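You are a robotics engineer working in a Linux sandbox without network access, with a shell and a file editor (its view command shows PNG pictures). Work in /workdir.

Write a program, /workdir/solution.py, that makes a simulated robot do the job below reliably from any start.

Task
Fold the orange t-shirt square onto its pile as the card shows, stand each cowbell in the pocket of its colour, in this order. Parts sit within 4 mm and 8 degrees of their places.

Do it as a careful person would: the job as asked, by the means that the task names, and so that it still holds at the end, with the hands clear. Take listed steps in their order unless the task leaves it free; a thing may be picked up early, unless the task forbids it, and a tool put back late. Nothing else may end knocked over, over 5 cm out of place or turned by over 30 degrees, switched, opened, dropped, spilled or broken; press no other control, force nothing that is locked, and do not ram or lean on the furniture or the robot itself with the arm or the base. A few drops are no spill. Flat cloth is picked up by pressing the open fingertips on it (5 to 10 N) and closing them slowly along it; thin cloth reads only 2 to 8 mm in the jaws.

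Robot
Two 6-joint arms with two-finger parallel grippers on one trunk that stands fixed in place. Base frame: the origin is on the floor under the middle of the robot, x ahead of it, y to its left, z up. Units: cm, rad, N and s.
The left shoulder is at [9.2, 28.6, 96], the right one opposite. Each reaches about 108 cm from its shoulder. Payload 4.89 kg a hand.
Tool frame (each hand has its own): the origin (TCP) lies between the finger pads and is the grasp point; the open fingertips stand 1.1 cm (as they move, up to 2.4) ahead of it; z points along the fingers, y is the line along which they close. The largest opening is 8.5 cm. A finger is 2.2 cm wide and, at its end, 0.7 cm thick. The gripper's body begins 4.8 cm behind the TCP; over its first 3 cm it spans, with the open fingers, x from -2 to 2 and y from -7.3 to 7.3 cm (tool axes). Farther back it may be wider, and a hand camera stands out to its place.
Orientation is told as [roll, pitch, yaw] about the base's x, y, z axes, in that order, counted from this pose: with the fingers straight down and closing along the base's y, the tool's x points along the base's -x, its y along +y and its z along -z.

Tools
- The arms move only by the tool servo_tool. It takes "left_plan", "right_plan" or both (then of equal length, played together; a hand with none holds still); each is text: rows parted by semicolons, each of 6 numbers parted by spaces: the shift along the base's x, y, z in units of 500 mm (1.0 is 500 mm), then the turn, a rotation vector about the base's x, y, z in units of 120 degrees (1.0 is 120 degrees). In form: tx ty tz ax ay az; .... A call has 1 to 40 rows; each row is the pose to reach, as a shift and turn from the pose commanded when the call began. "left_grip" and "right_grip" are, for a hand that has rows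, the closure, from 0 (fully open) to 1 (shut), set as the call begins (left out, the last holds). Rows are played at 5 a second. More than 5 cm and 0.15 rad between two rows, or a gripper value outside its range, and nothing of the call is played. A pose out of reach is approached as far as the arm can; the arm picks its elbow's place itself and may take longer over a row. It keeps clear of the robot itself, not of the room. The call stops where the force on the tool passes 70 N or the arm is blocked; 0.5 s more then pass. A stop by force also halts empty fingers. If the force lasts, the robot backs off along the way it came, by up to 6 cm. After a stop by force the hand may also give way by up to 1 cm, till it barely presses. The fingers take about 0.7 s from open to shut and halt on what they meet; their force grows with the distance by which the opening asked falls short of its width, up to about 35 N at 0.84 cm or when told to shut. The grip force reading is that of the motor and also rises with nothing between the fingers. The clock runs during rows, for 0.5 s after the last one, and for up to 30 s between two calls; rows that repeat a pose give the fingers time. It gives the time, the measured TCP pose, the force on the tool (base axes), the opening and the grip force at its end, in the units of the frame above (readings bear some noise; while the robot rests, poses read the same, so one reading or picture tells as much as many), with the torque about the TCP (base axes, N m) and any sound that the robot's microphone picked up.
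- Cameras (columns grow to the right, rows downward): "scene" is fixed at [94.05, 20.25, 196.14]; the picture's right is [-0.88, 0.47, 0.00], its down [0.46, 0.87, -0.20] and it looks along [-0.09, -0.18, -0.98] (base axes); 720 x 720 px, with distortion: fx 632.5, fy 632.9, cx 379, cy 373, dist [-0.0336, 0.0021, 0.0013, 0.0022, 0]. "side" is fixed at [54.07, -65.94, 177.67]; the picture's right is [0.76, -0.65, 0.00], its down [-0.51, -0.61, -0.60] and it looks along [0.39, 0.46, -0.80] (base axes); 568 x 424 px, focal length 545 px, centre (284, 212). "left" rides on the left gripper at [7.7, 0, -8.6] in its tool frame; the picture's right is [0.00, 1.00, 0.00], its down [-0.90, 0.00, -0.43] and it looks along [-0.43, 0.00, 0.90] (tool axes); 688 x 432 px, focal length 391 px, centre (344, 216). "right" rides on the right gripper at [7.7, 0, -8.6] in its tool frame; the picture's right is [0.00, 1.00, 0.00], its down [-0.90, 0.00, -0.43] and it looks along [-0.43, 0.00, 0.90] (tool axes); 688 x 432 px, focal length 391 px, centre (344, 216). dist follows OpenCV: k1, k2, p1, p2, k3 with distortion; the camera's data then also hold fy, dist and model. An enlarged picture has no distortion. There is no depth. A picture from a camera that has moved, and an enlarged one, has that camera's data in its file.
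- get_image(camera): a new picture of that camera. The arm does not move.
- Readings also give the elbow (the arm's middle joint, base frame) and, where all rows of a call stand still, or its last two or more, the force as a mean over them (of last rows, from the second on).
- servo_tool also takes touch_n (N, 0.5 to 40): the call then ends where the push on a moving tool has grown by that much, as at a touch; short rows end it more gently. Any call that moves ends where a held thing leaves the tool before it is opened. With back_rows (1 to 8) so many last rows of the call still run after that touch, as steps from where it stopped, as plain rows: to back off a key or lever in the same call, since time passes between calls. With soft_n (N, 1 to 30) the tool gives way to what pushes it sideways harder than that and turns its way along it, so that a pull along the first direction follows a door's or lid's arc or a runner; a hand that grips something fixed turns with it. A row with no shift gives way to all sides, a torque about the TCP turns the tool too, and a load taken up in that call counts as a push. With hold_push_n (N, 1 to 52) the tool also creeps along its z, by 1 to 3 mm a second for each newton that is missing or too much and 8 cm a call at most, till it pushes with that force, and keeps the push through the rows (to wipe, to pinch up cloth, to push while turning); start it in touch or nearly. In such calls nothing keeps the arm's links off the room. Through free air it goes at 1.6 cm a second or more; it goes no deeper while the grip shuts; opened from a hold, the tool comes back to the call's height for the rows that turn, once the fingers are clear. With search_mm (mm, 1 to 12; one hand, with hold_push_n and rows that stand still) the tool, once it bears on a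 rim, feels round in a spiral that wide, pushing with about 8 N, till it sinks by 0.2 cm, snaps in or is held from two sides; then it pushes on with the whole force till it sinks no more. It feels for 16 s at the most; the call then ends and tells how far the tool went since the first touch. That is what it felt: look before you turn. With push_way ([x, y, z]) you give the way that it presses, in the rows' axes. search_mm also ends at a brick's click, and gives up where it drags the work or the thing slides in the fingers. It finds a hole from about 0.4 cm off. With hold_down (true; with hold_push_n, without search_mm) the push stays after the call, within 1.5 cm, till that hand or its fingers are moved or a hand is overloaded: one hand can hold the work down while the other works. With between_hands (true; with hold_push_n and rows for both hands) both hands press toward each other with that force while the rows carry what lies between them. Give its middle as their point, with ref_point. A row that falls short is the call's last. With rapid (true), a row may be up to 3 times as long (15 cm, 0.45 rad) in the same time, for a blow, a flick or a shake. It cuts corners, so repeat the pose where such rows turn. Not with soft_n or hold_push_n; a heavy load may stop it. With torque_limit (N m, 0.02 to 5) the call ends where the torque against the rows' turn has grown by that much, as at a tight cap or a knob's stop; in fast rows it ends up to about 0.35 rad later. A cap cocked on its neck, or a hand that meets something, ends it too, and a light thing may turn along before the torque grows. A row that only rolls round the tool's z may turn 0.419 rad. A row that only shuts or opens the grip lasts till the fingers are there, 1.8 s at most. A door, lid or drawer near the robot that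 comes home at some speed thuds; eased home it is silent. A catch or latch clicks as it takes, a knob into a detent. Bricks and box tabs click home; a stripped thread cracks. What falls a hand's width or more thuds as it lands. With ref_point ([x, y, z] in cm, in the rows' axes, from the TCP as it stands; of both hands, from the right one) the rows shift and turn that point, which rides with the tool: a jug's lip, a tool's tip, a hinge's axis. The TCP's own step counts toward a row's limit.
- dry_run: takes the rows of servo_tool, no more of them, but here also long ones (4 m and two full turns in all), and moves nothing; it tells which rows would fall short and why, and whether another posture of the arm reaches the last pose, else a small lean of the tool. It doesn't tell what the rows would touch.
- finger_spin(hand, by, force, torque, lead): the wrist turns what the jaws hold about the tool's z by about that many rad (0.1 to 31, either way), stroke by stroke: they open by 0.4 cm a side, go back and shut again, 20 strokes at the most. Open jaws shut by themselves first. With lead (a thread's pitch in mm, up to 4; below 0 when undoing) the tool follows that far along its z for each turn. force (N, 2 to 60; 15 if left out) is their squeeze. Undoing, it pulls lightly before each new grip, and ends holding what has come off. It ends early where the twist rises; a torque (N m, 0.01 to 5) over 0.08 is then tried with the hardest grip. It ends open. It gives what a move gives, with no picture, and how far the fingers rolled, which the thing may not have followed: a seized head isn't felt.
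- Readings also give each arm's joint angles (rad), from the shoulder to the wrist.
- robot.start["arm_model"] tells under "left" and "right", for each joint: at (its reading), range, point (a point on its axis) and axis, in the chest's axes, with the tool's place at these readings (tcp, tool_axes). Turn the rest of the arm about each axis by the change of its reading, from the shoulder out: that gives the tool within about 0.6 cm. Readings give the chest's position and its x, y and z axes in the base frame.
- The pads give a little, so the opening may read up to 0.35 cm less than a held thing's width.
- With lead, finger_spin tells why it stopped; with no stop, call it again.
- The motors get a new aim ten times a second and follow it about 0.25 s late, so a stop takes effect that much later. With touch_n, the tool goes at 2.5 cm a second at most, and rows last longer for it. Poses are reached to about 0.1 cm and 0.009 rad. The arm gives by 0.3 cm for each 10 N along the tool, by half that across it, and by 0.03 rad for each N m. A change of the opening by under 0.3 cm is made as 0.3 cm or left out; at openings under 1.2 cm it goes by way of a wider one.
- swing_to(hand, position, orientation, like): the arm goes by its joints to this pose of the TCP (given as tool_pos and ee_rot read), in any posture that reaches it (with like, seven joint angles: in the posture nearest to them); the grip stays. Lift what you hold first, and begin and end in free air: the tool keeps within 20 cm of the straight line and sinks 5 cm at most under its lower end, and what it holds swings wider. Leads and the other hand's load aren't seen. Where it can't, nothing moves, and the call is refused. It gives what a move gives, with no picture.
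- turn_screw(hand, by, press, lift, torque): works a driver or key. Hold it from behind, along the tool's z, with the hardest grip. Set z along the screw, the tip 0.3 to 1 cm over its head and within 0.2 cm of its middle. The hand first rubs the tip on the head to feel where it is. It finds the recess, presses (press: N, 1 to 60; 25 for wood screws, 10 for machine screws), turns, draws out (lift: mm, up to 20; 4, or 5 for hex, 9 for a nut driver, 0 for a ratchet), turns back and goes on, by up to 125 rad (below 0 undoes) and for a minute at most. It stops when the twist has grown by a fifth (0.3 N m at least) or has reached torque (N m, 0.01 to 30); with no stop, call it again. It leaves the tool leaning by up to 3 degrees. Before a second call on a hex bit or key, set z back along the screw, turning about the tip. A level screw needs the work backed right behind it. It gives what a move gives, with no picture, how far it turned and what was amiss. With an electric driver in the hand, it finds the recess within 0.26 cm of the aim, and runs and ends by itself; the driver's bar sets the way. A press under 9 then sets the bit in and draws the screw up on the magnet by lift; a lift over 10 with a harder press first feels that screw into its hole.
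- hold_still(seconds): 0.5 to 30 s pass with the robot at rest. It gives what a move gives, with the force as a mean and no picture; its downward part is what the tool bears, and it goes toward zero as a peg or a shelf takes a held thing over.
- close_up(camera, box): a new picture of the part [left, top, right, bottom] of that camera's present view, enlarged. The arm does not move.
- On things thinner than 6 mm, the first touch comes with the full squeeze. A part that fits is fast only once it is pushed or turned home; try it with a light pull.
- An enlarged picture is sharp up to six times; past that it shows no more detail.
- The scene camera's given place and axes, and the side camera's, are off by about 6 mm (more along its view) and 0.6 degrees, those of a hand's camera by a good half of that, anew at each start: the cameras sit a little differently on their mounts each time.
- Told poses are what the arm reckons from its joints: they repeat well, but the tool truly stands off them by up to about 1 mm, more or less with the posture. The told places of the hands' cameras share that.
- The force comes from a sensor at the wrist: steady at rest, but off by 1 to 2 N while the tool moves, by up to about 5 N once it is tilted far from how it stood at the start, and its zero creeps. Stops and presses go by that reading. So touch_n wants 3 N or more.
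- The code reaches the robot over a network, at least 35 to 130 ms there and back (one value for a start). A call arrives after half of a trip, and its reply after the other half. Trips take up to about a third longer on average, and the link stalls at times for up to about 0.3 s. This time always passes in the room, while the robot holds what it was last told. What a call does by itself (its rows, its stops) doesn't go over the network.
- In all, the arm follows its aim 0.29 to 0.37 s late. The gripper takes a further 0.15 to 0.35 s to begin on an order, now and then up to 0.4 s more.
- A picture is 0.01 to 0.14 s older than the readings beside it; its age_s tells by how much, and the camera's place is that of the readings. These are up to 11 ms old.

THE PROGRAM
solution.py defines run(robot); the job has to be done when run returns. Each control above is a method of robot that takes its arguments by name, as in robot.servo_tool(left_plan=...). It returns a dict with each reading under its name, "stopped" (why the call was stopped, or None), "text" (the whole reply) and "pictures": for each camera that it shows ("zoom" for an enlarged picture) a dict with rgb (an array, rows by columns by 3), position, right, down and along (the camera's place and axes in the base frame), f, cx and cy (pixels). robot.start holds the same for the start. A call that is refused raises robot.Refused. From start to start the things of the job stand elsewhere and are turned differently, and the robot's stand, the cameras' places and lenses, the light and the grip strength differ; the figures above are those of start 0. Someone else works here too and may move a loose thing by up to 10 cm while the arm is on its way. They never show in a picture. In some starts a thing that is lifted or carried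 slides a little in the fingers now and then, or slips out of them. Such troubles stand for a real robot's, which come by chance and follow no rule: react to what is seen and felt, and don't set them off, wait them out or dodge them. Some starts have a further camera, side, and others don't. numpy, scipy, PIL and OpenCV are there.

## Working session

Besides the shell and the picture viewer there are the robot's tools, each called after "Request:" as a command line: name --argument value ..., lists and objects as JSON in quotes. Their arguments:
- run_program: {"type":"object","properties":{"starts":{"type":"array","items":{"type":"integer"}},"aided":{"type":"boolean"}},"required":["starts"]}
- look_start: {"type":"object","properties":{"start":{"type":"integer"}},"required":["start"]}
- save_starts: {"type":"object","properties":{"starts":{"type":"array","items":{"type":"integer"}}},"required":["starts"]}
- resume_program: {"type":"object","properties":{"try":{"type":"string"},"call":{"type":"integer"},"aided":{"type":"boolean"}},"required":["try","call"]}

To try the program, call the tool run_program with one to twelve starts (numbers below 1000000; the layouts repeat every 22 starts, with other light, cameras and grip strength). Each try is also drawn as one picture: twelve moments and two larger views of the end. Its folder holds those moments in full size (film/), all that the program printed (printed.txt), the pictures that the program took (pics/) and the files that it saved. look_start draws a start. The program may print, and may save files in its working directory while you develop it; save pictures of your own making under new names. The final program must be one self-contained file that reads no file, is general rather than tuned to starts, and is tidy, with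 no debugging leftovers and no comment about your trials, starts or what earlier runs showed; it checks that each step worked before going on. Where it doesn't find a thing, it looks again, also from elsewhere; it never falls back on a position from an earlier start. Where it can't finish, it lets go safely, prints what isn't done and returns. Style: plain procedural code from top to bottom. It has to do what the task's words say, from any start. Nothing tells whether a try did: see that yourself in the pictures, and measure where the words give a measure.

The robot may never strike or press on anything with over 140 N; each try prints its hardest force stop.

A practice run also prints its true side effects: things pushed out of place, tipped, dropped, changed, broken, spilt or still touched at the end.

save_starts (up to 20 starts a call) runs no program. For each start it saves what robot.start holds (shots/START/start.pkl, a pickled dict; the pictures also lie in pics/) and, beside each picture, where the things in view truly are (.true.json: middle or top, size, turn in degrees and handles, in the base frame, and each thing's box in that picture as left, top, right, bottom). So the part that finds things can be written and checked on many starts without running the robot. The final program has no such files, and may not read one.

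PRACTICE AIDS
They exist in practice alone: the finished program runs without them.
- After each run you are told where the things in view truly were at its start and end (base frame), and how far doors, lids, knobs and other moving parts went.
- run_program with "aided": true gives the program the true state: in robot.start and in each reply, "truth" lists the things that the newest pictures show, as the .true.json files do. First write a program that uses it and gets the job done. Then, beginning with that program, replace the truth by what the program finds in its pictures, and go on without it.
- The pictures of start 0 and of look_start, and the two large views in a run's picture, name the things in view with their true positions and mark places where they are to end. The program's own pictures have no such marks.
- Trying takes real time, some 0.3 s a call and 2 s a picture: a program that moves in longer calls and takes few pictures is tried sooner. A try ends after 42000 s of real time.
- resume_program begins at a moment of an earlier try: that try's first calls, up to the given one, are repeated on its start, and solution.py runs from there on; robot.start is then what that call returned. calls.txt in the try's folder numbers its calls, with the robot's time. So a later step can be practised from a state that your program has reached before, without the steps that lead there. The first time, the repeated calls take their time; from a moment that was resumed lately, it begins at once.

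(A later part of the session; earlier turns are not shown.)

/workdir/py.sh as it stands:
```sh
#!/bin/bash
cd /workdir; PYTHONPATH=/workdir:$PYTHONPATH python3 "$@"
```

Request:
run_program --starts '[1870,1871,1872,1877,1878,1880,1881,1882,1883,1885,1886,1887]' --aided false

```text
start 1870: the program ran to its end; ended at 462 s after 180 calls; force stops 0; side effects: none; picture: runs/031_start1870/film.png
truly, at the start (base frame, cm): orange t-shirt middle [86.2, -13.4, 77.5], its own corners (two of the hem, then the upper outer ends) [[81.6, -12.6, 74.3], [85.3, -14.4, 74.1], [88.3, -21.7, 74.1], [87.4, -3.0, 74.1]], the middle of its top edge [91.7, -13.7, 74.7], 21% lying open; prize board middle [76.4, 27.4, 75.2], turned 11.0 degrees; gold cowbell middle [78.5, 1.9, 76.9], turned -111.0 degrees; silver cowbell middle [86.3, 19.3, 76.9], turned 32.0 degrees; red cowbell middle [66.8, 16.7, 76.9], turned 55.0 degrees; green cowbell middle [65.8, 28.0, 76.9], turned 83.0 degrees; blue cowbell middle [88.4, 44.9, 76.9], turned 5.0 degrees
truly, at the end (base frame, cm): orange t-shirt middle [81.9, -49.4, 79.4], its own corners (two of the hem, then the upper outer ends) [[91.1, -46.2, 78.9], [92.2, -50.6, 79.1], [82.5, -47.5, 79.3], [83.5, -44.4, 81.0]], the middle of its top edge [93.1, -46.6, 78.7], 27% lying open; prize board middle [76.3, 27.3, 75.2], turned 11.0 degrees; gold cowbell middle [78.3, 16.7, 78.7], turned -168.0 degrees; silver cowbell middle [77.4, 22.0, 78.7], turned 11.0 degrees; red cowbell middle [76.3, 27.3, 78.7], turned 12.0 degrees; green cowbell middle [75.2, 32.6, 78.7], turned 11.0 degrees; blue cowbell middle [74.3, 37.9, 78.7], turned 11.0 degrees; folded orange t-shirt middle [82.6, -49.8, 77.1], turned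 -76.0 degrees; folded orange t-shirt middle [83.7, -48.6, 75.0], turned -79.0 degrees

start 1871: the program ran to its end; ended at 572 s after 239 calls; force stops 0; side effects: none; picture: runs/031_start1871/film.png
truly, at the start (base frame, cm): orange t-shirt middle [76.8, -19.6, 77.5], its own corners (two of the hem, then the upper outer ends) [[72.2, -20.4, 74.3], [76.3, -20.9, 74.1], [81.6, -26.7, 74.1], [74.4, -9.5, 74.1]], the middle of its top edge [82.1, -18.0, 74.7], 20% lying open; prize board middle [69.3, 17.0, 75.2], turned 0.0 degrees; gold cowbell middle [61.1, 23.3, 76.9], turned -48.0 degrees; silver cowbell middle [67.8, 35.4, 76.9], turned -117.0 degrees; red cowbell middle [84.9, 13.6, 76.9], turned 25.0 degrees; green cowbell middle [59.7, 11.1, 76.9], turned 170.0 degrees; blue cowbell middle [61.1, -0.1, 76.9], turned -68.0 degrees
truly, at the end (base frame, cm): orange t-shirt middle [67.1, -51.0, 79.5], its own corners (two of the hem, then the upper outer ends) [[78.4, -50.4, 79.1], [77.7, -55.0, 79.2], [66.2, -48.7, 79.8], [69.6, -46.5, 81.2]], the middle of its top edge [77.9, -51.9, 79.7], 26% lying open; prize board middle [69.1, 17.4, 75.2], turned 0.0 degrees; gold cowbell middle [69.3, 6.5, 78.7], turned -179.0 degrees; silver cowbell middle [69.1, 12.1, 78.7], turned -179.0 degrees; red cowbell middle [69.1, 17.5, 78.7], turned 1.0 degrees; green cowbell middle [69.0, 22.8, 78.7], turned -179.0 degrees; blue cowbell middle [69.0, 28.1, 78.7], turned 0.0 degrees; folded orange t-shirt middle [68.9, -51.7, 77.1], turned -96.0 degrees; folded orange t-shirt middle [69.9, -52.0, 75.0], turned -98.0 degrees

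start 1872: the program ran to its end; ended at 486 s after 192 calls; force stops 0; side effects: none; picture: runs/031_start1872/film.png
truly, at the start (base frame, cm): orange t-shirt middle [83.1, -26.6, 77.5], its own corners (two of the hem, then the upper outer ends) [[78.5, -27.0, 74.3], [82.6, -27.7, 74.1], [87.5, -33.9, 74.1], [81.4, -16.2, 74.1]], the middle of its top edge [88.5, -25.3, 74.6], 21% lying open; prize board middle [75.7, 10.0, 75.2], turned 4.0 degrees; gold cowbell middle [86.0, 13.8, 76.9], turned 104.0 degrees; silver cowbell middle [66.2, -12.7, 76.9], turned 1.0 degrees; red cowbell middle [80.7, 30.4, 76.9], turned -20.0 degrees; green cowbell middle [65.1, 31.3, 76.9], turned 41.0 degrees; blue cowbell middle [72.1, 33.7, 76.9], turned 149.0 degrees; folded orange t-shirt middle [76.7, -56.0, 77.1], turned -89.0 degrees; folded orange t-shirt middle [77.7, -55.6, 75.0], turned -91.0 degrees
truly, at the end (base frame, cm): orange t-shirt middle [75.0, -55.6, 79.4], its own corners (two of the hem, then the upper outer ends) [[85.8, -54.0, 79.1], [85.2, -58.9, 79.2], [75.7, -53.3, 79.2], [78.5, -51.3, 81.3]], the middle of its top edge [85.8, -57.3, 79.5], 27% lying open; prize board middle [75.8, 10.3, 75.2], turned 5.0 degrees; gold cowbell middle [76.7, -0.5, 78.7], turned 5.0 degrees; silver cowbell middle [76.2, 5.0, 78.7], turned 4.0 degrees; red cowbell middle [75.8, 10.4, 78.7], turned -175.0 degrees; green cowbell middle [75.2, 15.6, 78.7], turned 6.0 degrees; blue cowbell middle [74.7, 21.1, 78.7], turned -177.0 degrees; folded orange t-shirt middle [76.2, -56.0, 77.1], turned -90.0 degrees; folded orange t-shirt middle [77.3, -55.7, 75.0], turned -93.0 degrees

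start 1877: the program ran to its end; ended at 509 s after 200 calls; force stops 0; side effects: none; picture: runs/031_start1877/film.png
truly, at the start (base frame, cm): orange t-shirt middle [74.1, -12.5, 77.5], its own corners (two of the hem, then the upper outer ends) [[69.7, -13.7, 74.3], [73.8, -13.8, 74.1], [79.7, -19.0, 74.1], [70.7, -2.6, 74.1]], the middle of its top edge [79.2, -10.3, 74.6], 21% lying open; prize board middle [70.2, 25.1, 75.2], turned -1.0 degrees; gold cowbell middle [92.6, 25.6, 76.9], turned 35.0 degrees; silver cowbell middle [83.5, 22.9, 76.9], turned -51.0 degrees; red cowbell middle [78.3, 9.7, 76.9], turned 32.0 degrees; green cowbell middle [61.3, 38.2, 76.9], turned -125.0 degrees; blue cowbell middle [66.1, -1.4, 76.9], turned -119.0 degrees
truly, at the end (base frame, cm): orange t-shirt middle [74.6, -46.1, 79.4], its own corners (two of the hem, then the upper outer ends) [[85.6, -50.9, 79.8], [83.3, -54.0, 79.2], [74.7, -43.7, 79.7], [78.3, -43.0, 81.0]], the middle of its top edge [83.3, -51.0, 79.5], 27% lying open; prize board middle [70.0, 25.2, 75.2], turned -2.0 degrees; gold cowbell middle [69.6, 14.4, 78.7], turned -2.0 degrees; silver cowbell middle [69.8, 19.8, 78.7], turned -2.0 degrees; red cowbell middle [69.9, 25.1, 78.7], turned -1.0 degrees; green cowbell middle [70.1, 30.5, 78.7], turned 178.0 degrees; blue cowbell middle [70.4, 35.9, 78.7], turned 179.0 degrees; folded orange t-shirt middle [74.9, -47.3, 77.1], turned -118.0 degrees; folded orange t-shirt middle [75.6, -47.0, 75.0], turned -121.0 degrees

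start 1878: the program ran to its end; ended at 565 s after 226 calls; force stops 0; side effects: none; picture: runs/031_start1878/film.png
truly, at the start (base frame, cm): orange t-shirt middle [64.6, -19.6, 77.5], its own corners (two of the hem, then the upper outer ends) [[60.1, -20.9, 74.3], [64.3, -20.9, 74.1], [70.2, -26.0, 74.1], [61.0, -9.8, 74.1]], the middle of its top edge [69.6, -17.4, 74.6], 21% lying open; prize board middle [83.6, 5.0, 75.2], turned 177.0 degrees; gold cowbell middle [63.2, 13.1, 76.9], turned 7.0 degrees; silver cowbell middle [66.1, 29.5, 76.9], turned -151.0 degrees; red cowbell middle [66.7, 6.0, 76.9], turned -137.0 degrees; green cowbell middle [59.1, 25.0, 76.9], turned 136.0 degrees; blue cowbell middle [65.5, 35.7, 76.9], turned 121.0 degrees
truly, at the end (base frame, cm): orange t-shirt middle [69.4, -49.7, 79.6], its own corners (two of the hem, then the upper outer ends) [[78.4, -54.7, 78.6], [78.2, -55.1, 79.0], [67.9, -49.0, 79.0], [73.7, -47.7, 80.7]], the middle of its top edge [78.3, -56.8, 79.6], 25% lying open; prize board middle [83.4, 5.3, 75.2], turned 177.0 degrees; gold cowbell middle [84.1, 16.1, 78.7], turned -3.0 degrees; silver cowbell middle [83.7, 10.7, 78.7], turned 176.0 degrees; red cowbell middle [83.4, 5.3, 78.7], turned -5.0 degrees; green cowbell middle [83.0, 0.0, 78.7], turned 177.0 degrees; blue cowbell middle [82.7, -5.3, 78.7], turned 177.0 degrees; folded orange t-shirt middle [70.6, -50.6, 77.1], turned -122.0 degrees; folded orange t-shirt middle [71.3, -50.4, 75.0], turned -124.0 degrees

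start 1880: the program ran to its end; ended at 725 s after 292 calls; force stops 0; side effects: none; picture: runs/031_start1880/film.png
truly, at the start (base frame, cm): orange t-shirt middle [75.8, -35.7, 77.5], its own corners (two of the hem, then the upper outer ends) [[71.4, -34.6, 74.3], [74.9, -36.7, 74.1], [77.6, -44.1, 74.1], [77.6, -25.4, 74.1]], the middle of its top edge [81.3, -36.2, 74.7], 21% lying open; prize board middle [85.7, -7.5, 75.2], turned -155.0 degrees; gold cowbell middle [59.0, -8.0, 76.9], turned 173.0 degrees; silver cowbell middle [69.8, 1.5, 76.9], turned 20.0 degrees; red cowbell middle [67.3, -9.2, 76.9], turned -58.0 degrees; green cowbell middle [65.9, 13.8, 76.9], turned -91.0 degrees; blue cowbell middle [57.4, 23.1, 76.9], turned -133.0 degrees; folded orange t-shirt middle [70.9, -59.8, 77.1], turned -111.0 degrees; folded orange t-shirt middle [71.8, -59.5, 75.0], turned -113.0 degrees
truly, at the end (base frame, cm): orange t-shirt middle [69.1, -58.0, 79.6], its own corners (two of the hem, then the upper outer ends) [[78.4, -62.0, 78.7], [77.4, -66.1, 79.2], [67.7, -55.5, 79.0], [72.1, -57.0, 81.6]], the middle of its top edge [78.5, -63.8, 79.4], 25% lying open; prize board middle [85.8, -6.6, 75.2], turned -153.0 degrees; gold cowbell middle [80.7, 3.0, 78.7], turned 28.0 degrees; silver cowbell middle [83.3, -1.7, 78.7], turned 28.0 degrees; red cowbell middle [85.8, -6.6, 78.7], turned -152.0 degrees; green cowbell middle [88.2, -11.4, 78.7], turned -153.0 degrees; blue cowbell middle [90.8, -16.2, 78.7], turned -153.0 degrees; folded orange t-shirt middle [70.4, -59.4, 77.1], turned -119.0 degrees; folded orange t-shirt middle [71.2, -59.1, 75.0], turned -123.0 degrees

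start 1881: the program ran to its end; ended at 463 s after 179 calls; force stops 0; side effects: none; picture: runs/031_start1881/film.png
truly, at the start (base frame, cm): orange t-shirt middle [74.0, -27.4, 77.5], its own corners (two of the hem, then the upper outer ends) [[69.6, -26.1, 74.3], [73.1, -28.3, 74.1], [75.4, -35.8, 74.1], [76.2, -17.2, 74.1]], the middle of its top edge [79.5, -28.1, 74.6], 20% lying open; prize board middle [71.0, 12.0, 75.2], turned -73.0 degrees; gold cowbell middle [63.2, 29.5, 76.9], turned 68.0 degrees; silver cowbell middle [70.1, 27.2, 76.9], turned -133.0 degrees; red cowbell middle [61.3, -4.4, 76.9], turned 77.0 degrees; green cowbell middle [56.5, 25.9, 76.9], turned 53.0 degrees; blue cowbell middle [55.5, -5.0, 76.9], turned -75.0 degrees
truly, at the end (base frame, cm): orange t-shirt middle [66.3, -62.5, 79.6], its own corners (two of the hem, then the upper outer ends) [[77.7, -61.5, 78.5], [76.8, -66.7, 79.5], [62.2, -61.9, 78.7], [69.7, -59.0, 81.4]], the middle of its top edge [76.9, -64.5, 79.6], 25% lying open; prize board middle [71.2, 11.8, 75.2], turned -74.0 degrees; gold cowbell middle [60.8, 8.8, 78.7], turned 106.0 degrees; silver cowbell middle [66.0, 10.3, 78.7], turned -73.0 degrees; red cowbell middle [71.2, 11.8, 78.7], turned 107.0 degrees; green cowbell middle [76.4, 13.3, 78.7], turned 106.0 degrees; blue cowbell middle [81.5, 14.8, 78.7], turned -74.0 degrees; folded orange t-shirt middle [67.8, -63.3, 77.1], turned -99.0 degrees; folded orange t-shirt middle [68.9, -63.7, 75.0], turned -101.0 degrees

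start 1882: the program ran to its end; ended at 526 s after 201 calls; force stops 0; side effects: none; picture: runs/031_start1882/film.png
truly, at the start (base frame, cm): orange t-shirt middle [66.1, -28.8, 77.5], its own corners (two of the hem, then the upper outer ends) [[62.0, -30.9, 74.3], [66.0, -30.1, 74.1], [72.8, -34.1, 74.1], [60.8, -19.8, 74.1]], the middle of its top edge [70.6, -25.7, 74.6], 21% lying open; prize board middle [77.4, -4.0, 75.2], turned 11.0 degrees; gold cowbell middle [62.3, 14.1, 76.9], turned 153.0 degrees; silver cowbell middle [79.6, 21.4, 76.9], turned 158.0 degrees; red cowbell middle [66.9, -8.0, 76.9], turned -66.0 degrees; green cowbell middle [62.0, 27.1, 76.9], turned 126.0 degrees; blue cowbell middle [68.6, 16.7, 76.9], turned -30.0 degrees
truly, at the end (base frame, cm): orange t-shirt middle [71.0, -63.6, 79.5], its own corners (two of the hem, then the upper outer ends) [[80.9, -65.0, 78.9], [80.1, -68.8, 79.2], [71.3, -62.6, 79.6], [76.5, -60.9, 81.1]], the middle of its top edge [81.0, -67.7, 79.0], 27% lying open; prize board middle [77.7, -4.4, 75.2], turned 12.0 degrees; gold cowbell middle [79.9, -15.1, 78.7], turned -169.0 degrees; silver cowbell middle [78.9, -9.7, 78.7], turned 12.0 degrees; red cowbell middle [77.7, -4.3, 78.7], turned -168.0 degrees; green cowbell middle [76.6, 0.9, 78.7], turned 12.0 degrees; blue cowbell middle [75.6, 6.3, 78.7], turned -168.0 degrees; folded orange t-shirt middle [71.6, -64.5, 77.1], turned -106.0 degrees; folded orange t-shirt middle [72.5, -64.5, 75.0], turned -108.0 degrees

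start 1883: the program ran to its end; ended at 669 s after 267 calls; force stops 0; side effects: none; picture: runs/031_start1883/film.png
truly, at the start (base frame, cm): orange t-shirt middle [87.7, -16.1, 77.5], its own corners (two of the hem, then the upper outer ends) [[84.4, -19.3, 74.3], [88.0, -17.4, 74.1], [95.7, -19.2, 74.1], [80.0, -9.0, 74.1]], the middle of its top edge [91.2, -11.8, 74.7], 21% lying open; prize board middle [48.7, 16.9, 75.2], turned 140.0 degrees; gold cowbell middle [65.8, -3.4, 76.9], turned -101.0 degrees; silver cowbell middle [37.3, 20.0, 76.9], turned 57.0 degrees; red cowbell middle [62.8, 16.5, 76.9], turned -99.0 degrees; green cowbell middle [46.7, 0.4, 76.9], turned 129.0 degrees; blue cowbell middle [73.6, -1.2, 76.9], turned -50.0 degrees
truly, at the end (base frame, cm): orange t-shirt middle [103.0, -35.2, 79.6], its own corners (two of the hem, then the upper outer ends) [[102.6, -22.2, 79.2], [107.6, -26.9, 79.4], [108.1, -33.1, 81.1], [100.5, -38.8, 78.6]], the middle of its top edge [105.1, -24.8, 78.9], 26% lying open; prize board middle [49.0, 16.8, 75.2], turned 139.0 degrees; gold cowbell middle [56.0, 24.9, 78.7], turned -41.0 degrees; silver cowbell middle [52.5, 21.0, 78.7], turned 139.0 degrees; red cowbell middle [49.0, 16.8, 78.7], turned -41.0 degrees; green cowbell middle [45.4, 12.8, 78.7], turned 139.0 degrees; blue cowbell middle [42.0, 8.6, 78.7], turned -40.0 degrees

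start 1885: the program ran to its end; ended at 429 s after 177 calls; force stops 0; side effects: none; picture: runs/031_start1885/film.png
truly, at the start (base frame, cm): orange t-shirt middle [68.9, -31.5, 77.5], its own corners (two of the hem, then the upper outer ends) [[64.6, -33.2, 74.3], [68.8, -32.8, 74.1], [75.2, -37.3, 74.1], [64.4, -22.1, 74.1]], the middle of its top edge [73.7, -28.8, 74.6], 20% lying open; prize board middle [67.3, 20.0, 75.2], turned 0.0 degrees; gold cowbell middle [57.5, 19.3, 76.9], turned -3.0 degrees; silver cowbell middle [57.4, 33.7, 76.9], turned -80.0 degrees; red cowbell middle [58.0, -2.4, 76.9], turned -10.0 degrees; green cowbell middle [85.3, 16.3, 76.9], turned 55.0 degrees; blue cowbell middle [57.2, 26.7, 76.9], turned -126.0 degrees
truly, at the end (base frame, cm): orange t-shirt middle [66.0, -63.2, 79.4], its own corners (two of the hem, then the upper outer ends) [[76.8, -60.1, 78.6], [76.5, -65.6, 79.1], [65.8, -62.7, 79.3], [68.2, -59.8, 81.0]], the middle of its top edge [76.4, -63.5, 79.0], 28% lying open; prize board middle [67.1, 19.9, 75.2], turned 0.0 degrees; gold cowbell middle [67.0, 9.0, 78.7], turned 0.0 degrees; silver cowbell middle [67.1, 14.6, 78.7], turned -180.0 degrees; red cowbell middle [67.0, 19.9, 78.7], turned 1.0 degrees; green cowbell middle [67.0, 25.2, 78.7], turned 0.0 degrees; blue cowbell middle [67.0, 30.6, 78.7], turned -179.0 degrees; folded orange t-shirt middle [66.7, -63.6, 77.1], turned -86.0 degrees; folded orange t-shirt middle [68.0, -63.0, 75.0], turned -89.0 degrees

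start 1886: the program ran to its end; ended at 737 s after 287 calls; force stops 0; side effects: none; picture: runs/031_start1886/film.png
truly, at the start (base frame, cm): orange t-shirt middle [76.6, -74.6, 77.5], its own corners (two of the hem, then the upper outer ends) [[73.4, -77.8, 74.3], [77.0, -75.8, 74.1], [84.7, -77.4, 74.1], [68.8, -67.7, 74.1]], the middle of its top edge [80.0, -70.1, 74.6], 21% lying open; prize board middle [60.2, -31.5, 75.2], turned -128.0 degrees; gold cowbell middle [58.7, -62.6, 76.9], turned 71.0 degrees; silver cowbell middle [40.9, -45.3, 76.9], turned 114.0 degrees; red cowbell middle [61.7, -53.8, 76.9], turned -160.0 degrees; green cowbell middle [44.5, -28.5, 76.9], turned 168.0 degrees; blue cowbell middle [50.2, -45.2, 76.9], turned -121.0 degrees
truly, at the end (base frame, cm): orange t-shirt middle [95.2, -89.2, 79.5], its own corners (two of the hem, then the upper outer ends) [[102.8, -79.9, 79.4], [104.2, -83.0, 79.3], [95.1, -90.2, 78.9], [92.1, -83.4, 81.0]], the middle of its top edge [102.6, -82.6, 79.2], 27% lying open; prize board middle [60.0, -31.5, 75.2], turned -128.0 degrees; gold cowbell middle [51.4, -24.9, 78.7], turned 52.0 degrees; silver cowbell middle [55.8, -28.1, 78.7], turned 52.0 degrees; red cowbell middle [60.0, -31.4, 78.7], turned 52.0 degrees; green cowbell middle [64.4, -34.8, 78.7], turned 52.0 degrees; blue cowbell middle [68.4, -38.2, 78.7], turned -128.0 degrees

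start 1887: the program ran to its end; ended at 279 s after 103 calls; force stops 0; side effects: none; picture: runs/031_start1887/film.png
truly, at the start (base frame, cm): orange t-shirt middle [90.0, -23.0, 77.5], its own corners (two of the hem, then the upper outer ends) [[88.4, -27.4, 74.3], [90.9, -24.0, 74.1], [98.5, -22.3, 74.1], [80.0, -20.1, 74.1]], the middle of its top edge [91.2, -17.6, 74.7], 20% lying open; prize board middle [52.9, 13.9, 75.2], turned 46.0 degrees; gold cowbell middle [66.7, -5.9, 76.9], turned -97.0 degrees; silver cowbell middle [61.0, 23.2, 76.9], turned -155.0 degrees; red cowbell middle [58.8, -5.5, 76.9], turned 153.0 degrees; green cowbell middle [75.8, 5.5, 76.9], turned -53.0 degrees; blue cowbell middle [47.0, 8.2, 76.9], turned 43.0 degrees
truly, at the end (base frame, cm): orange t-shirt middle [73.7, 5.9, 75.1], its own corners (two of the hem, then the upper outer ends) [[55.4, 5.4, 75.3], [77.8, -12.7, 75.3], [90.9, -5.2, 74.1], [56.5, 21.2, 74.5]], the middle of its top edge [71.5, 8.7, 74.2], 47% lying open; prize board middle [72.6, 33.6, 75.2], turned 46.0 degrees; gold cowbell middle [87.9, 17.6, 76.9], turned -97.0 degrees; silver cowbell middle [77.3, 38.8, 76.9], turned -156.0 degrees; red cowbell middle [87.8, 26.0, 76.9], turned 152.0 degrees; green cowbell middle [85.7, 34.5, 76.9], turned -56.0 degrees; blue cowbell middle [74.0, 46.2, 76.9], turned 42.0 degrees
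Stopped, because the shirt has not come to lie spread out. Not done: folding the shirt onto its pile; putting the board back; standing the cowbells in their pockets.
```

```bash
cd /workdir && ./py.sh tmp/fin.py '031*' && for d in runs/031*; do echo $d $(cat $d/printed.txt | head -3); done
```

```text
1870 [58, 107, 114, 127, 133]
1871 [99, 131, 143, 151, 164, 170]
1872 [56, 105, 112, 125, 131]
1877 [58, 106, 113, 126, 132, 138, 143, 149, 155]
1878 [63, 111, 118, 131, 137, 143, 149, 155, 160, 166]
1880 [100, 132, 146, 153, 166, 172, 177]
1881 [57, 92, 105, 113, 126, 132]
1882 [42, 78, 91, 99, 113, 119, 125, 130, 136, 142, 148]
1883 [138, 177, 180, 186, 188, 199, 204]
1885 [40, 75, 89, 98, 111, 117]
1886 [132, 139, 170, 181, 189, 201, 207, 212, 335]
1887 [114, 123]
runs/031_start1870
runs/031_start1871
runs/031_start1872
runs/031_start1877
runs/031_start1878
runs/031_start1880
runs/031_start1881
runs/031_start1882
runs/031_start1883
runs/031_start1885
runs/031_start1886
runs/031_start1887 Stopped, because the shirt has not come to lie spread out. Not done: folding the shirt onto its pile; putting the board back; standing the cowbells in their pockets.
```

View /workdir/tmp/a.jpg

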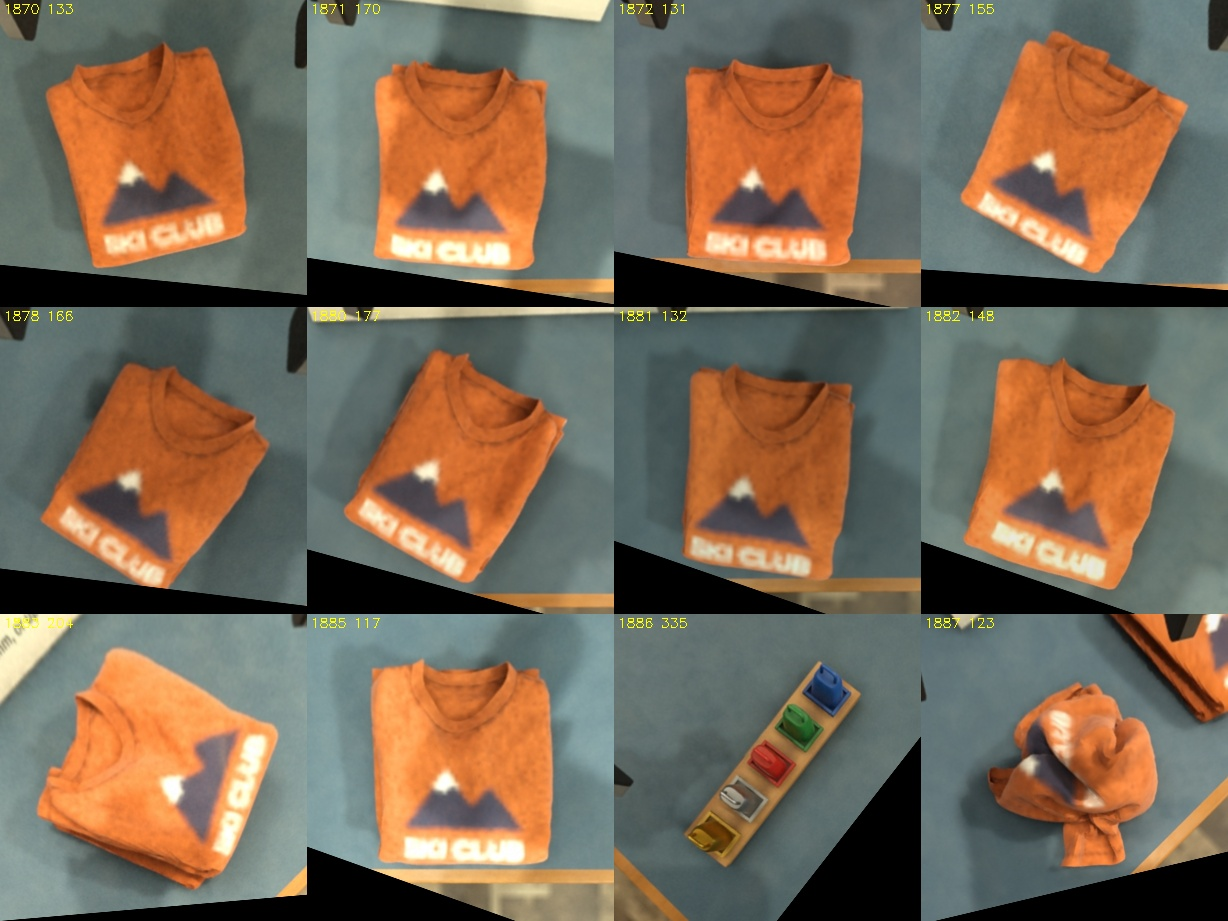

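View /workdir/runs/031_start1887/film.png

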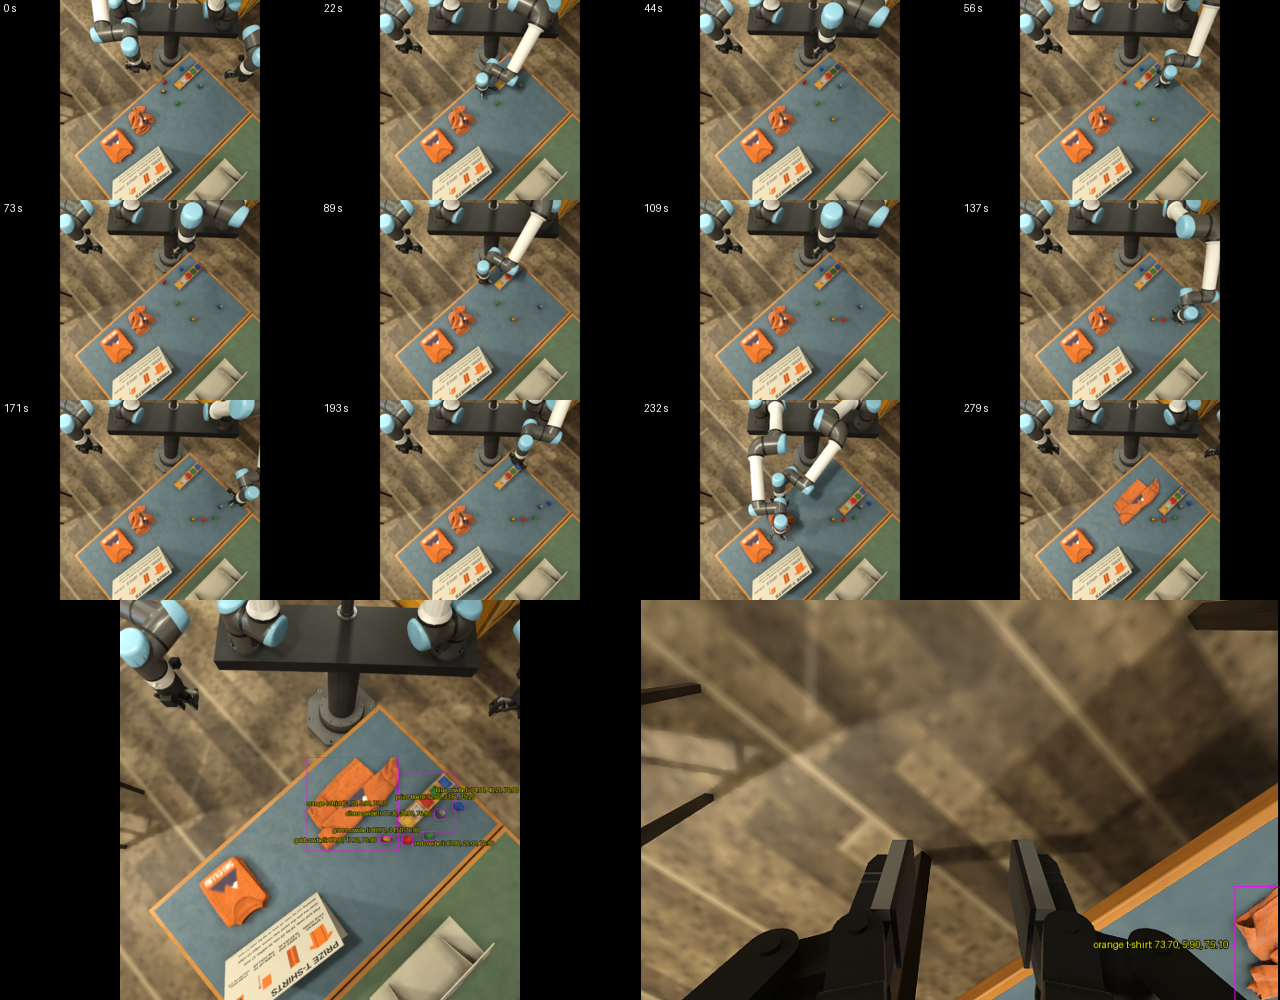

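```bash
cd /workdir && nproc && for d in runs/031*; do echo $d $(stat -c %y $d/film.png | cut -c12-19) $(ls -tr $d/pics | head -1 | xargs -I{} stat -c %y $d/pics/{} | cut -c12-19); done; for d in runs/028*; do echo $d $(stat -c %y $d/film.png | cut -c12-19); done | head -3; cat tmp/seq.py; ls runs/031_start1887/pics | tail -12; ./py.sh tmp/seq.py '031*1883:138:204'; cp tmp/a.jpg tmp/b1.jpg; ./py.sh tmp/seq.py '031*1886:170:215'; cp tmp/a.jpg tmp/b2.jpg; ./py.sh tmp/seq.py '031*1887:114:150'; cp tmp/a.jpg tmp/b3.jpg
```

```text
2
runs/031_start1870 00:00:00 00:00:00
runs/031_start1871 00:00:00 00:00:00
runs/031_start1872 00:00:00 00:00:00
runs/031_start1877 00:00:00 00:00:00
runs/031_start1878 00:00:00 00:00:00
runs/031_start1880 00:00:00 00:00:00
runs/031_start1881 00:00:00 00:00:00
runs/031_start1882 00:00:00 00:00:00
runs/031_start1883 00:00:00 00:00:00
runs/031_start1885 00:00:00 00:00:00
runs/031_start1886 00:00:00 00:00:00
runs/031_start1887 00:00:00 00:00:00
runs/028_start1851 00:00:00
runs/028_start1852 00:00:00
runs/028_start1853 00:00:00
sys_argv=__import__('sys').argv
exec(open('/workdir/tmp/fin.py').read().split("if __name__")[0])
out=[]
for a in sys_argv[1:]:
    d,lo,hi=a.split(':'); d=glob.glob('/workdir/runs/'+d)[0]
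    for s in pics(d):
        if int(lo)<=s['n']<=int(hi): out.append(cell(s,d[-4:]+s['camera'][0],2.0,25,6))
save('/workdir/tmp/a.jpg',tile(out,5))
099_left.json
099_left.png
109_left.json
109_left.png
112_left.json
112_left.png
114_right.json
114_right.png
123_right.json
123_right.png
132_left.json
132_left.png
```

View /workdir/tmp/b1.jpg

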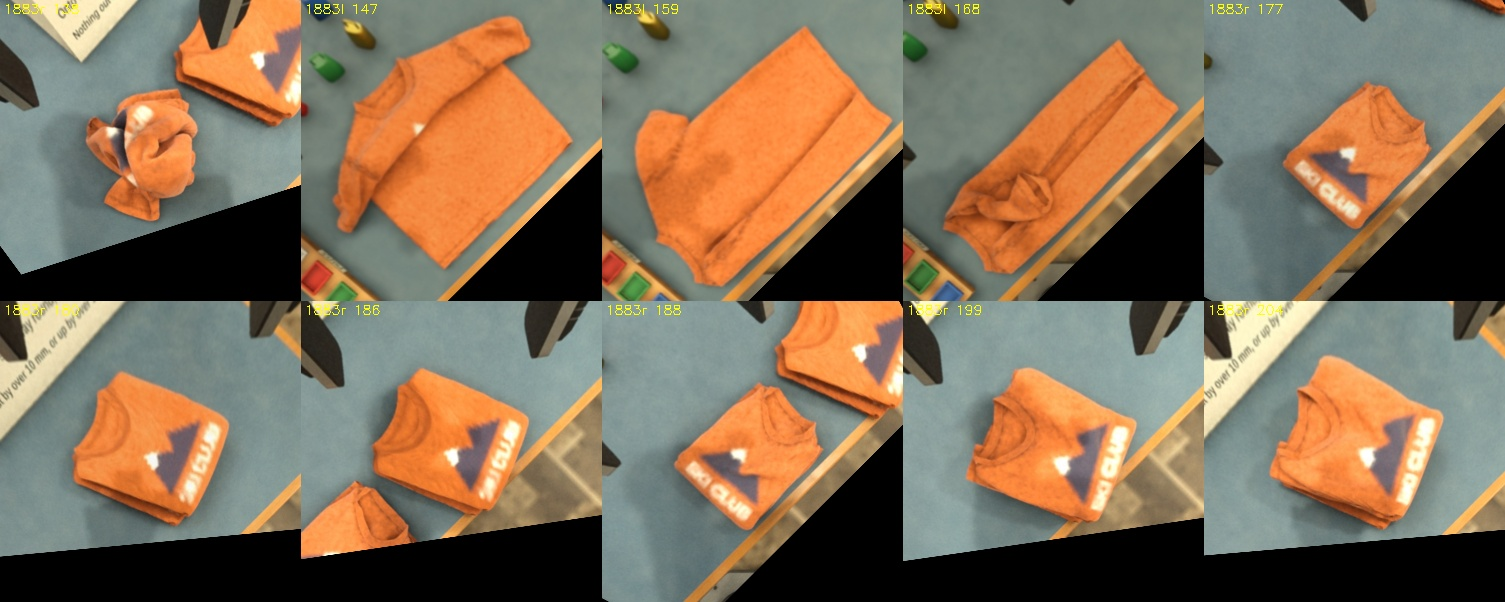

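View /workdir/tmp/b2.jpg

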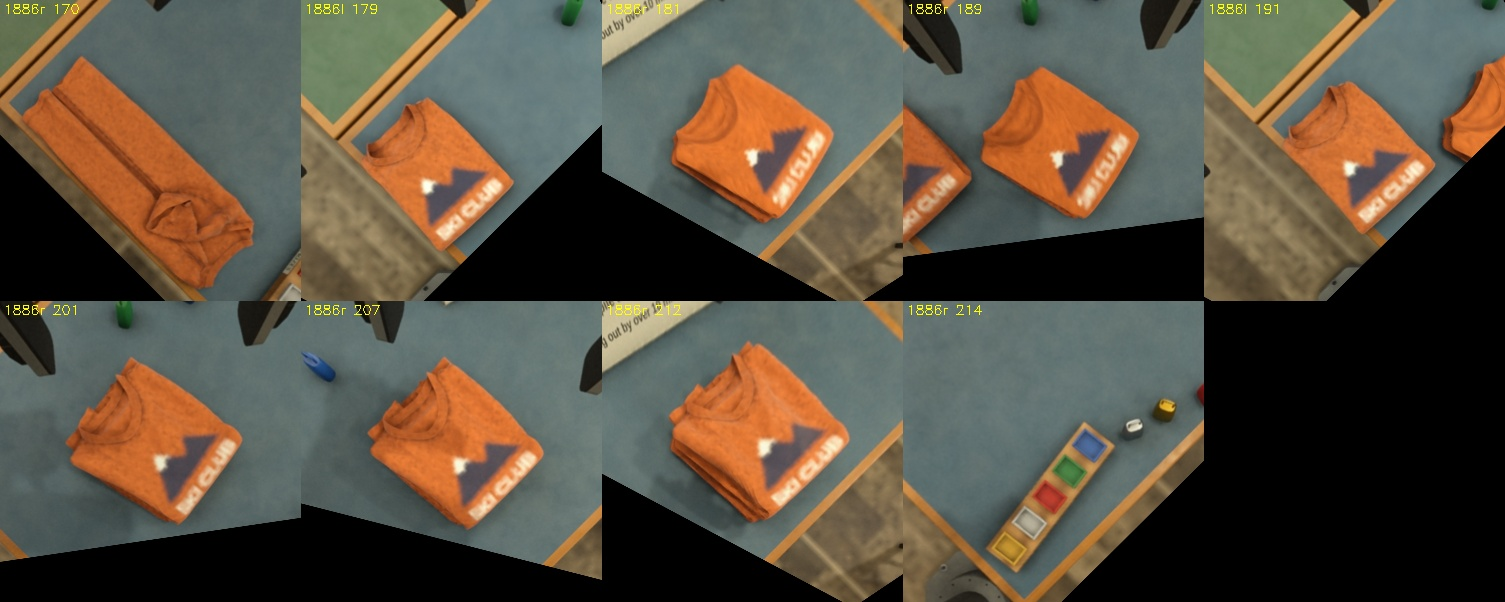

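View /workdir/tmp/b3.jpg

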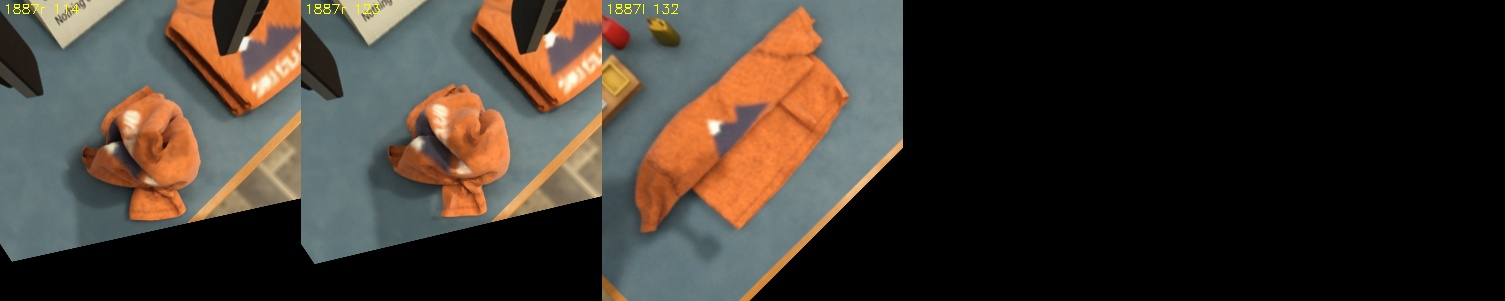

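```bash
cd /workdir && cat tmp/fin.py; cat tmp/r3.py; cat py.sh; grep -n "^def " src/b_see.py src/c_find.py | cut -c1-130
```

```text
"""plan views of the right camera's pictures round the stack, for final-build runs: fin.py pattern [which]"""
from dl import *
import json
G=core('a_base.py','b_see.py','c_find.py','d_things.py','e_shirt.py'); g=type('g',(),G); st=G['state']
def load(f):
    d=json.load(open(f[:-3]+'json')); d={k:np.array(v) if isinstance(v,list) else v for k,v in d.items()}
    d['rgb']=cv2.imread(f)[...,::-1].copy(); d['camera']=f.split('_')[-1][:-4]; d['position']=d['position']-(0,0,74); d['n']=int(os.path.basename(f).split('_')[0]); return d
def centre(sh):
    d=sh['along']*np.cos(.148)-sh['down']*np.sin(.148); return (sh['position']-d*sh['position'][2]/d[2])[:2]
def pics(d): return [load(f) for f in sorted(glob.glob(d+'/pics/*.png'),key=lambda f:int(os.path.basename(f).split('_')[0])) if not os.path.basename(f).startswith('000_')]
st.update(tint={})
def is_stack(sh):
    if sh['camera']!='right' or not 33<sh['position'][2]<46: return False
    v=g.plan_view(sh,centre(sh),5,4.6,2); c=v['rgb'].reshape(-1,3).astype(float); return np.mean(c[:,0]>1.5*c[:,2])>0.3
def cell(sh,tag,h=4.6,half=17,sc=9):
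    v=g.plan_view(sh,centre(sh),half,h,sc); return label(v['rgb'][::-1,::-1],'%s %d'%(tag,sh['n']))
if __name__=='__main__':
    out=[]
    for d in sorted(glob.glob('/workdir/runs/'+sys.argv[1])):
        S=[s for s in pics(d) if is_stack(s)]
        print(d[-4:],[s['n'] for s in S])
        for k in eval(sys.argv[2]) if len(sys.argv)>2 else [-1]: out.append(cell(S[k],d[-4:]))
    save('/workdir/tmp/a.jpg',tile(out,4))
exec(open('/workdir/tmp/rex.py').read().split("\nif __name__")[0])
O={}; exec(''.join(open('/workdir/old/src_028/'+p).read() for p in ('a_base.py','b_see.py','c_find.py')),O)
def refined(d):
    start(d); F=[f for f in sorted(glob.glob(d+'/pics/*.png'),key=lambda f:int(os.path.basename(f).split('_')[0])) if not os.path.basename(f).startswith('000')]
    s=shot(F[0]); edges=g.table_edge(g.plan_view(s,(0,-25),(7,22)),0),g.table_edge(g.plan_view(s,(22,0),(18,7)),1)
    g.shift_frame(np.array([o if l>12 else 0. for o,l in edges])); shot(next(f for f in F if 'right' in f)); return F
if __name__=='__main__':
    out=[]; new=G['cloth_mask']
    for a in sys.argv[1:]:
        d,ns=a.split(':'); d=glob.glob('/workdir/runs/'+d)[0]; refined(d)
        for n in ns.split(','):
            s=shot(glob.glob(d+'/pics/'+n+'_*.png')[0]); mid=centre(s); v=g.plan_view(s,mid,(15,26),0.6,13); im=v['rgb'].copy()
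            for f,c in ((O['cloth_mask'],(0,0,255)),(new,(0,255,0))):
                G['cloth_mask']=f; o=g.shirt_outline(s,mid,28,0.6); cv2.polylines(im,[np.round((o[:,::-1]-v['places'][0,0][::-1])*13).astype(np.int32)],True,c,1)
            out.append(label(im[::-1,::-1],d[-4:]+' '+n))
    save('/workdir/tmp/a.jpg',tile(out,2))
#!/bin/bash
cd /workdir; PYTHONPATH=/workdir:$PYTHONPATH python3 "$@"
src/b_see.py:4:def in_table_frame(picture, camera):
src/b_see.py:15:def take(camera):
src/b_see.py:25:def pixels(shot, points):
src/b_see.py:38:def plan_view(shot, middle, half, height=0.0, scale=6):
src/b_see.py:58:def note_tint(shot, middle, half):
src/b_see.py:71:def opened(mask, size):
src/b_see.py:76:def grown(mask, size):
src/b_see.py:81:def blobs(mask, least):
src/b_see.py:87:def edge_field(shot):
src/b_see.py:100:def edge_match(shot, outline, shifts):
src/b_see.py:111:def grid(span, step, dimensions=2):
src/b_see.py:116:def best_fit(shot, outline_at, place, yaws, span, step):
src/b_see.py:131:def note_mount(hand, picture):
src/b_see.py:148:def look_pose(hand, place, distance, slant=15.0, yaw=None):
src/b_see.py:162:def look(place, distance, slant=15.0, yaw=None, hand=None):
src/b_see.py:172:def top_and_rim(view):
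src/b_see.py:178:def table_edge(view, axis):
src/b_see.py:190:def set_frame(corner, angle):
src/b_see.py:196:def shift_frame(shift):
src/b_see.py:200:def find_table(picture):
src/c_find.py:2:def from_edge(places):
src/c_find.py:7:def on_table(places, margin=0.0):
src/c_find.py:11:def nearest_colour(chroma, names):
src/c_find.py:16:def spanned(shot, points):
src/c_find.py:23:def chroma_in(shot, mask):
src/c_find.py:28:def main_chroma(chroma):
src/c_find.py:36:def box(middle, yaw, half, height):
src/c_find.py:41:def pocket_place(board, index):
src/c_find.py:45:def board_outline(place, yaw):
src/c_find.py:52:def fit_board(shot, board, span):
src/c_find.py:58:def spot_board(shot):
src/c_find.py:74:def pocket_colours(shot, board):
src/c_find.py:83:def bell_rings():
src/c_find.py:97:def bell_pose(place, yaw, floor=0.0, rest=0):
src/c_find.py:103:def bell_place(pose):
src/c_find.py:107:def rest_of(pose):
src/c_find.py:111:def floor_of(pose):
src/c_find.py:115:def stands(pose):
src/c_find.py:119:def bell_outline(shot, pose):
src/c_find.py:129:def shows_bell(shot, pose, colour):
src/c_find.py:142:def fit_resting(shot, place, span, floor, rest):
src/c_find.py:148:def fit_bell(shot, place, span, floor=0.0, before=0):
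src/c_find.py:154:def over_pocket(pose, colour):
src/c_find.py:159:def spot_bell(shot, colour, middle):
src/c_find.py:181:def hulls(mask, least):
src/c_find.py:189:def cloth_mask(view):
src/c_find.py:209:def outline_of(view, mask):
src/c_find.py:214:def rectangle_of(outline, near_yaw=0.0):
src/c_find.py:221:def cloth_bodies(shot):
src/c_find.py:230:def shirt_outline(shot, middle, half, height):
src/c_find.py:239:def heap_axis(outline):
src/c_find.py:249:def heap_ends(outline, axis):
src/c_find.py:254:def pile_rectangle(shot, middle, height):
src/c_find.py:278:def examine_bell(colour, place):
src/c_find.py:292:def survey(shot=None):
src/c_find.py:328:def note_board(shot, board):
src/c_find.py:337:def pocket_pose(colour):
src/c_find.py:341:def survey_cloth():
src/c_find.py:351:def first_survey():
```

```bash
cd /workdir && python3 - <<'E'
import cv2,numpy as np
ims=[]
for n in ('177_right','188_right','199_right','204_right'):
    im=cv2.imread('runs/031_start1883/pics/%s.png'%n)
    ims.append(cv2.resize(im[20:420,120:570],None,fx=1.7,fy=1.7,interpolation=cv2.INTER_CUBIC))
cv2.imwrite('tmp/b1.jpg',np.vstack([np.hstack(ims[:2]),np.hstack(ims[2:])]))
E
```

```text
(no output)
```

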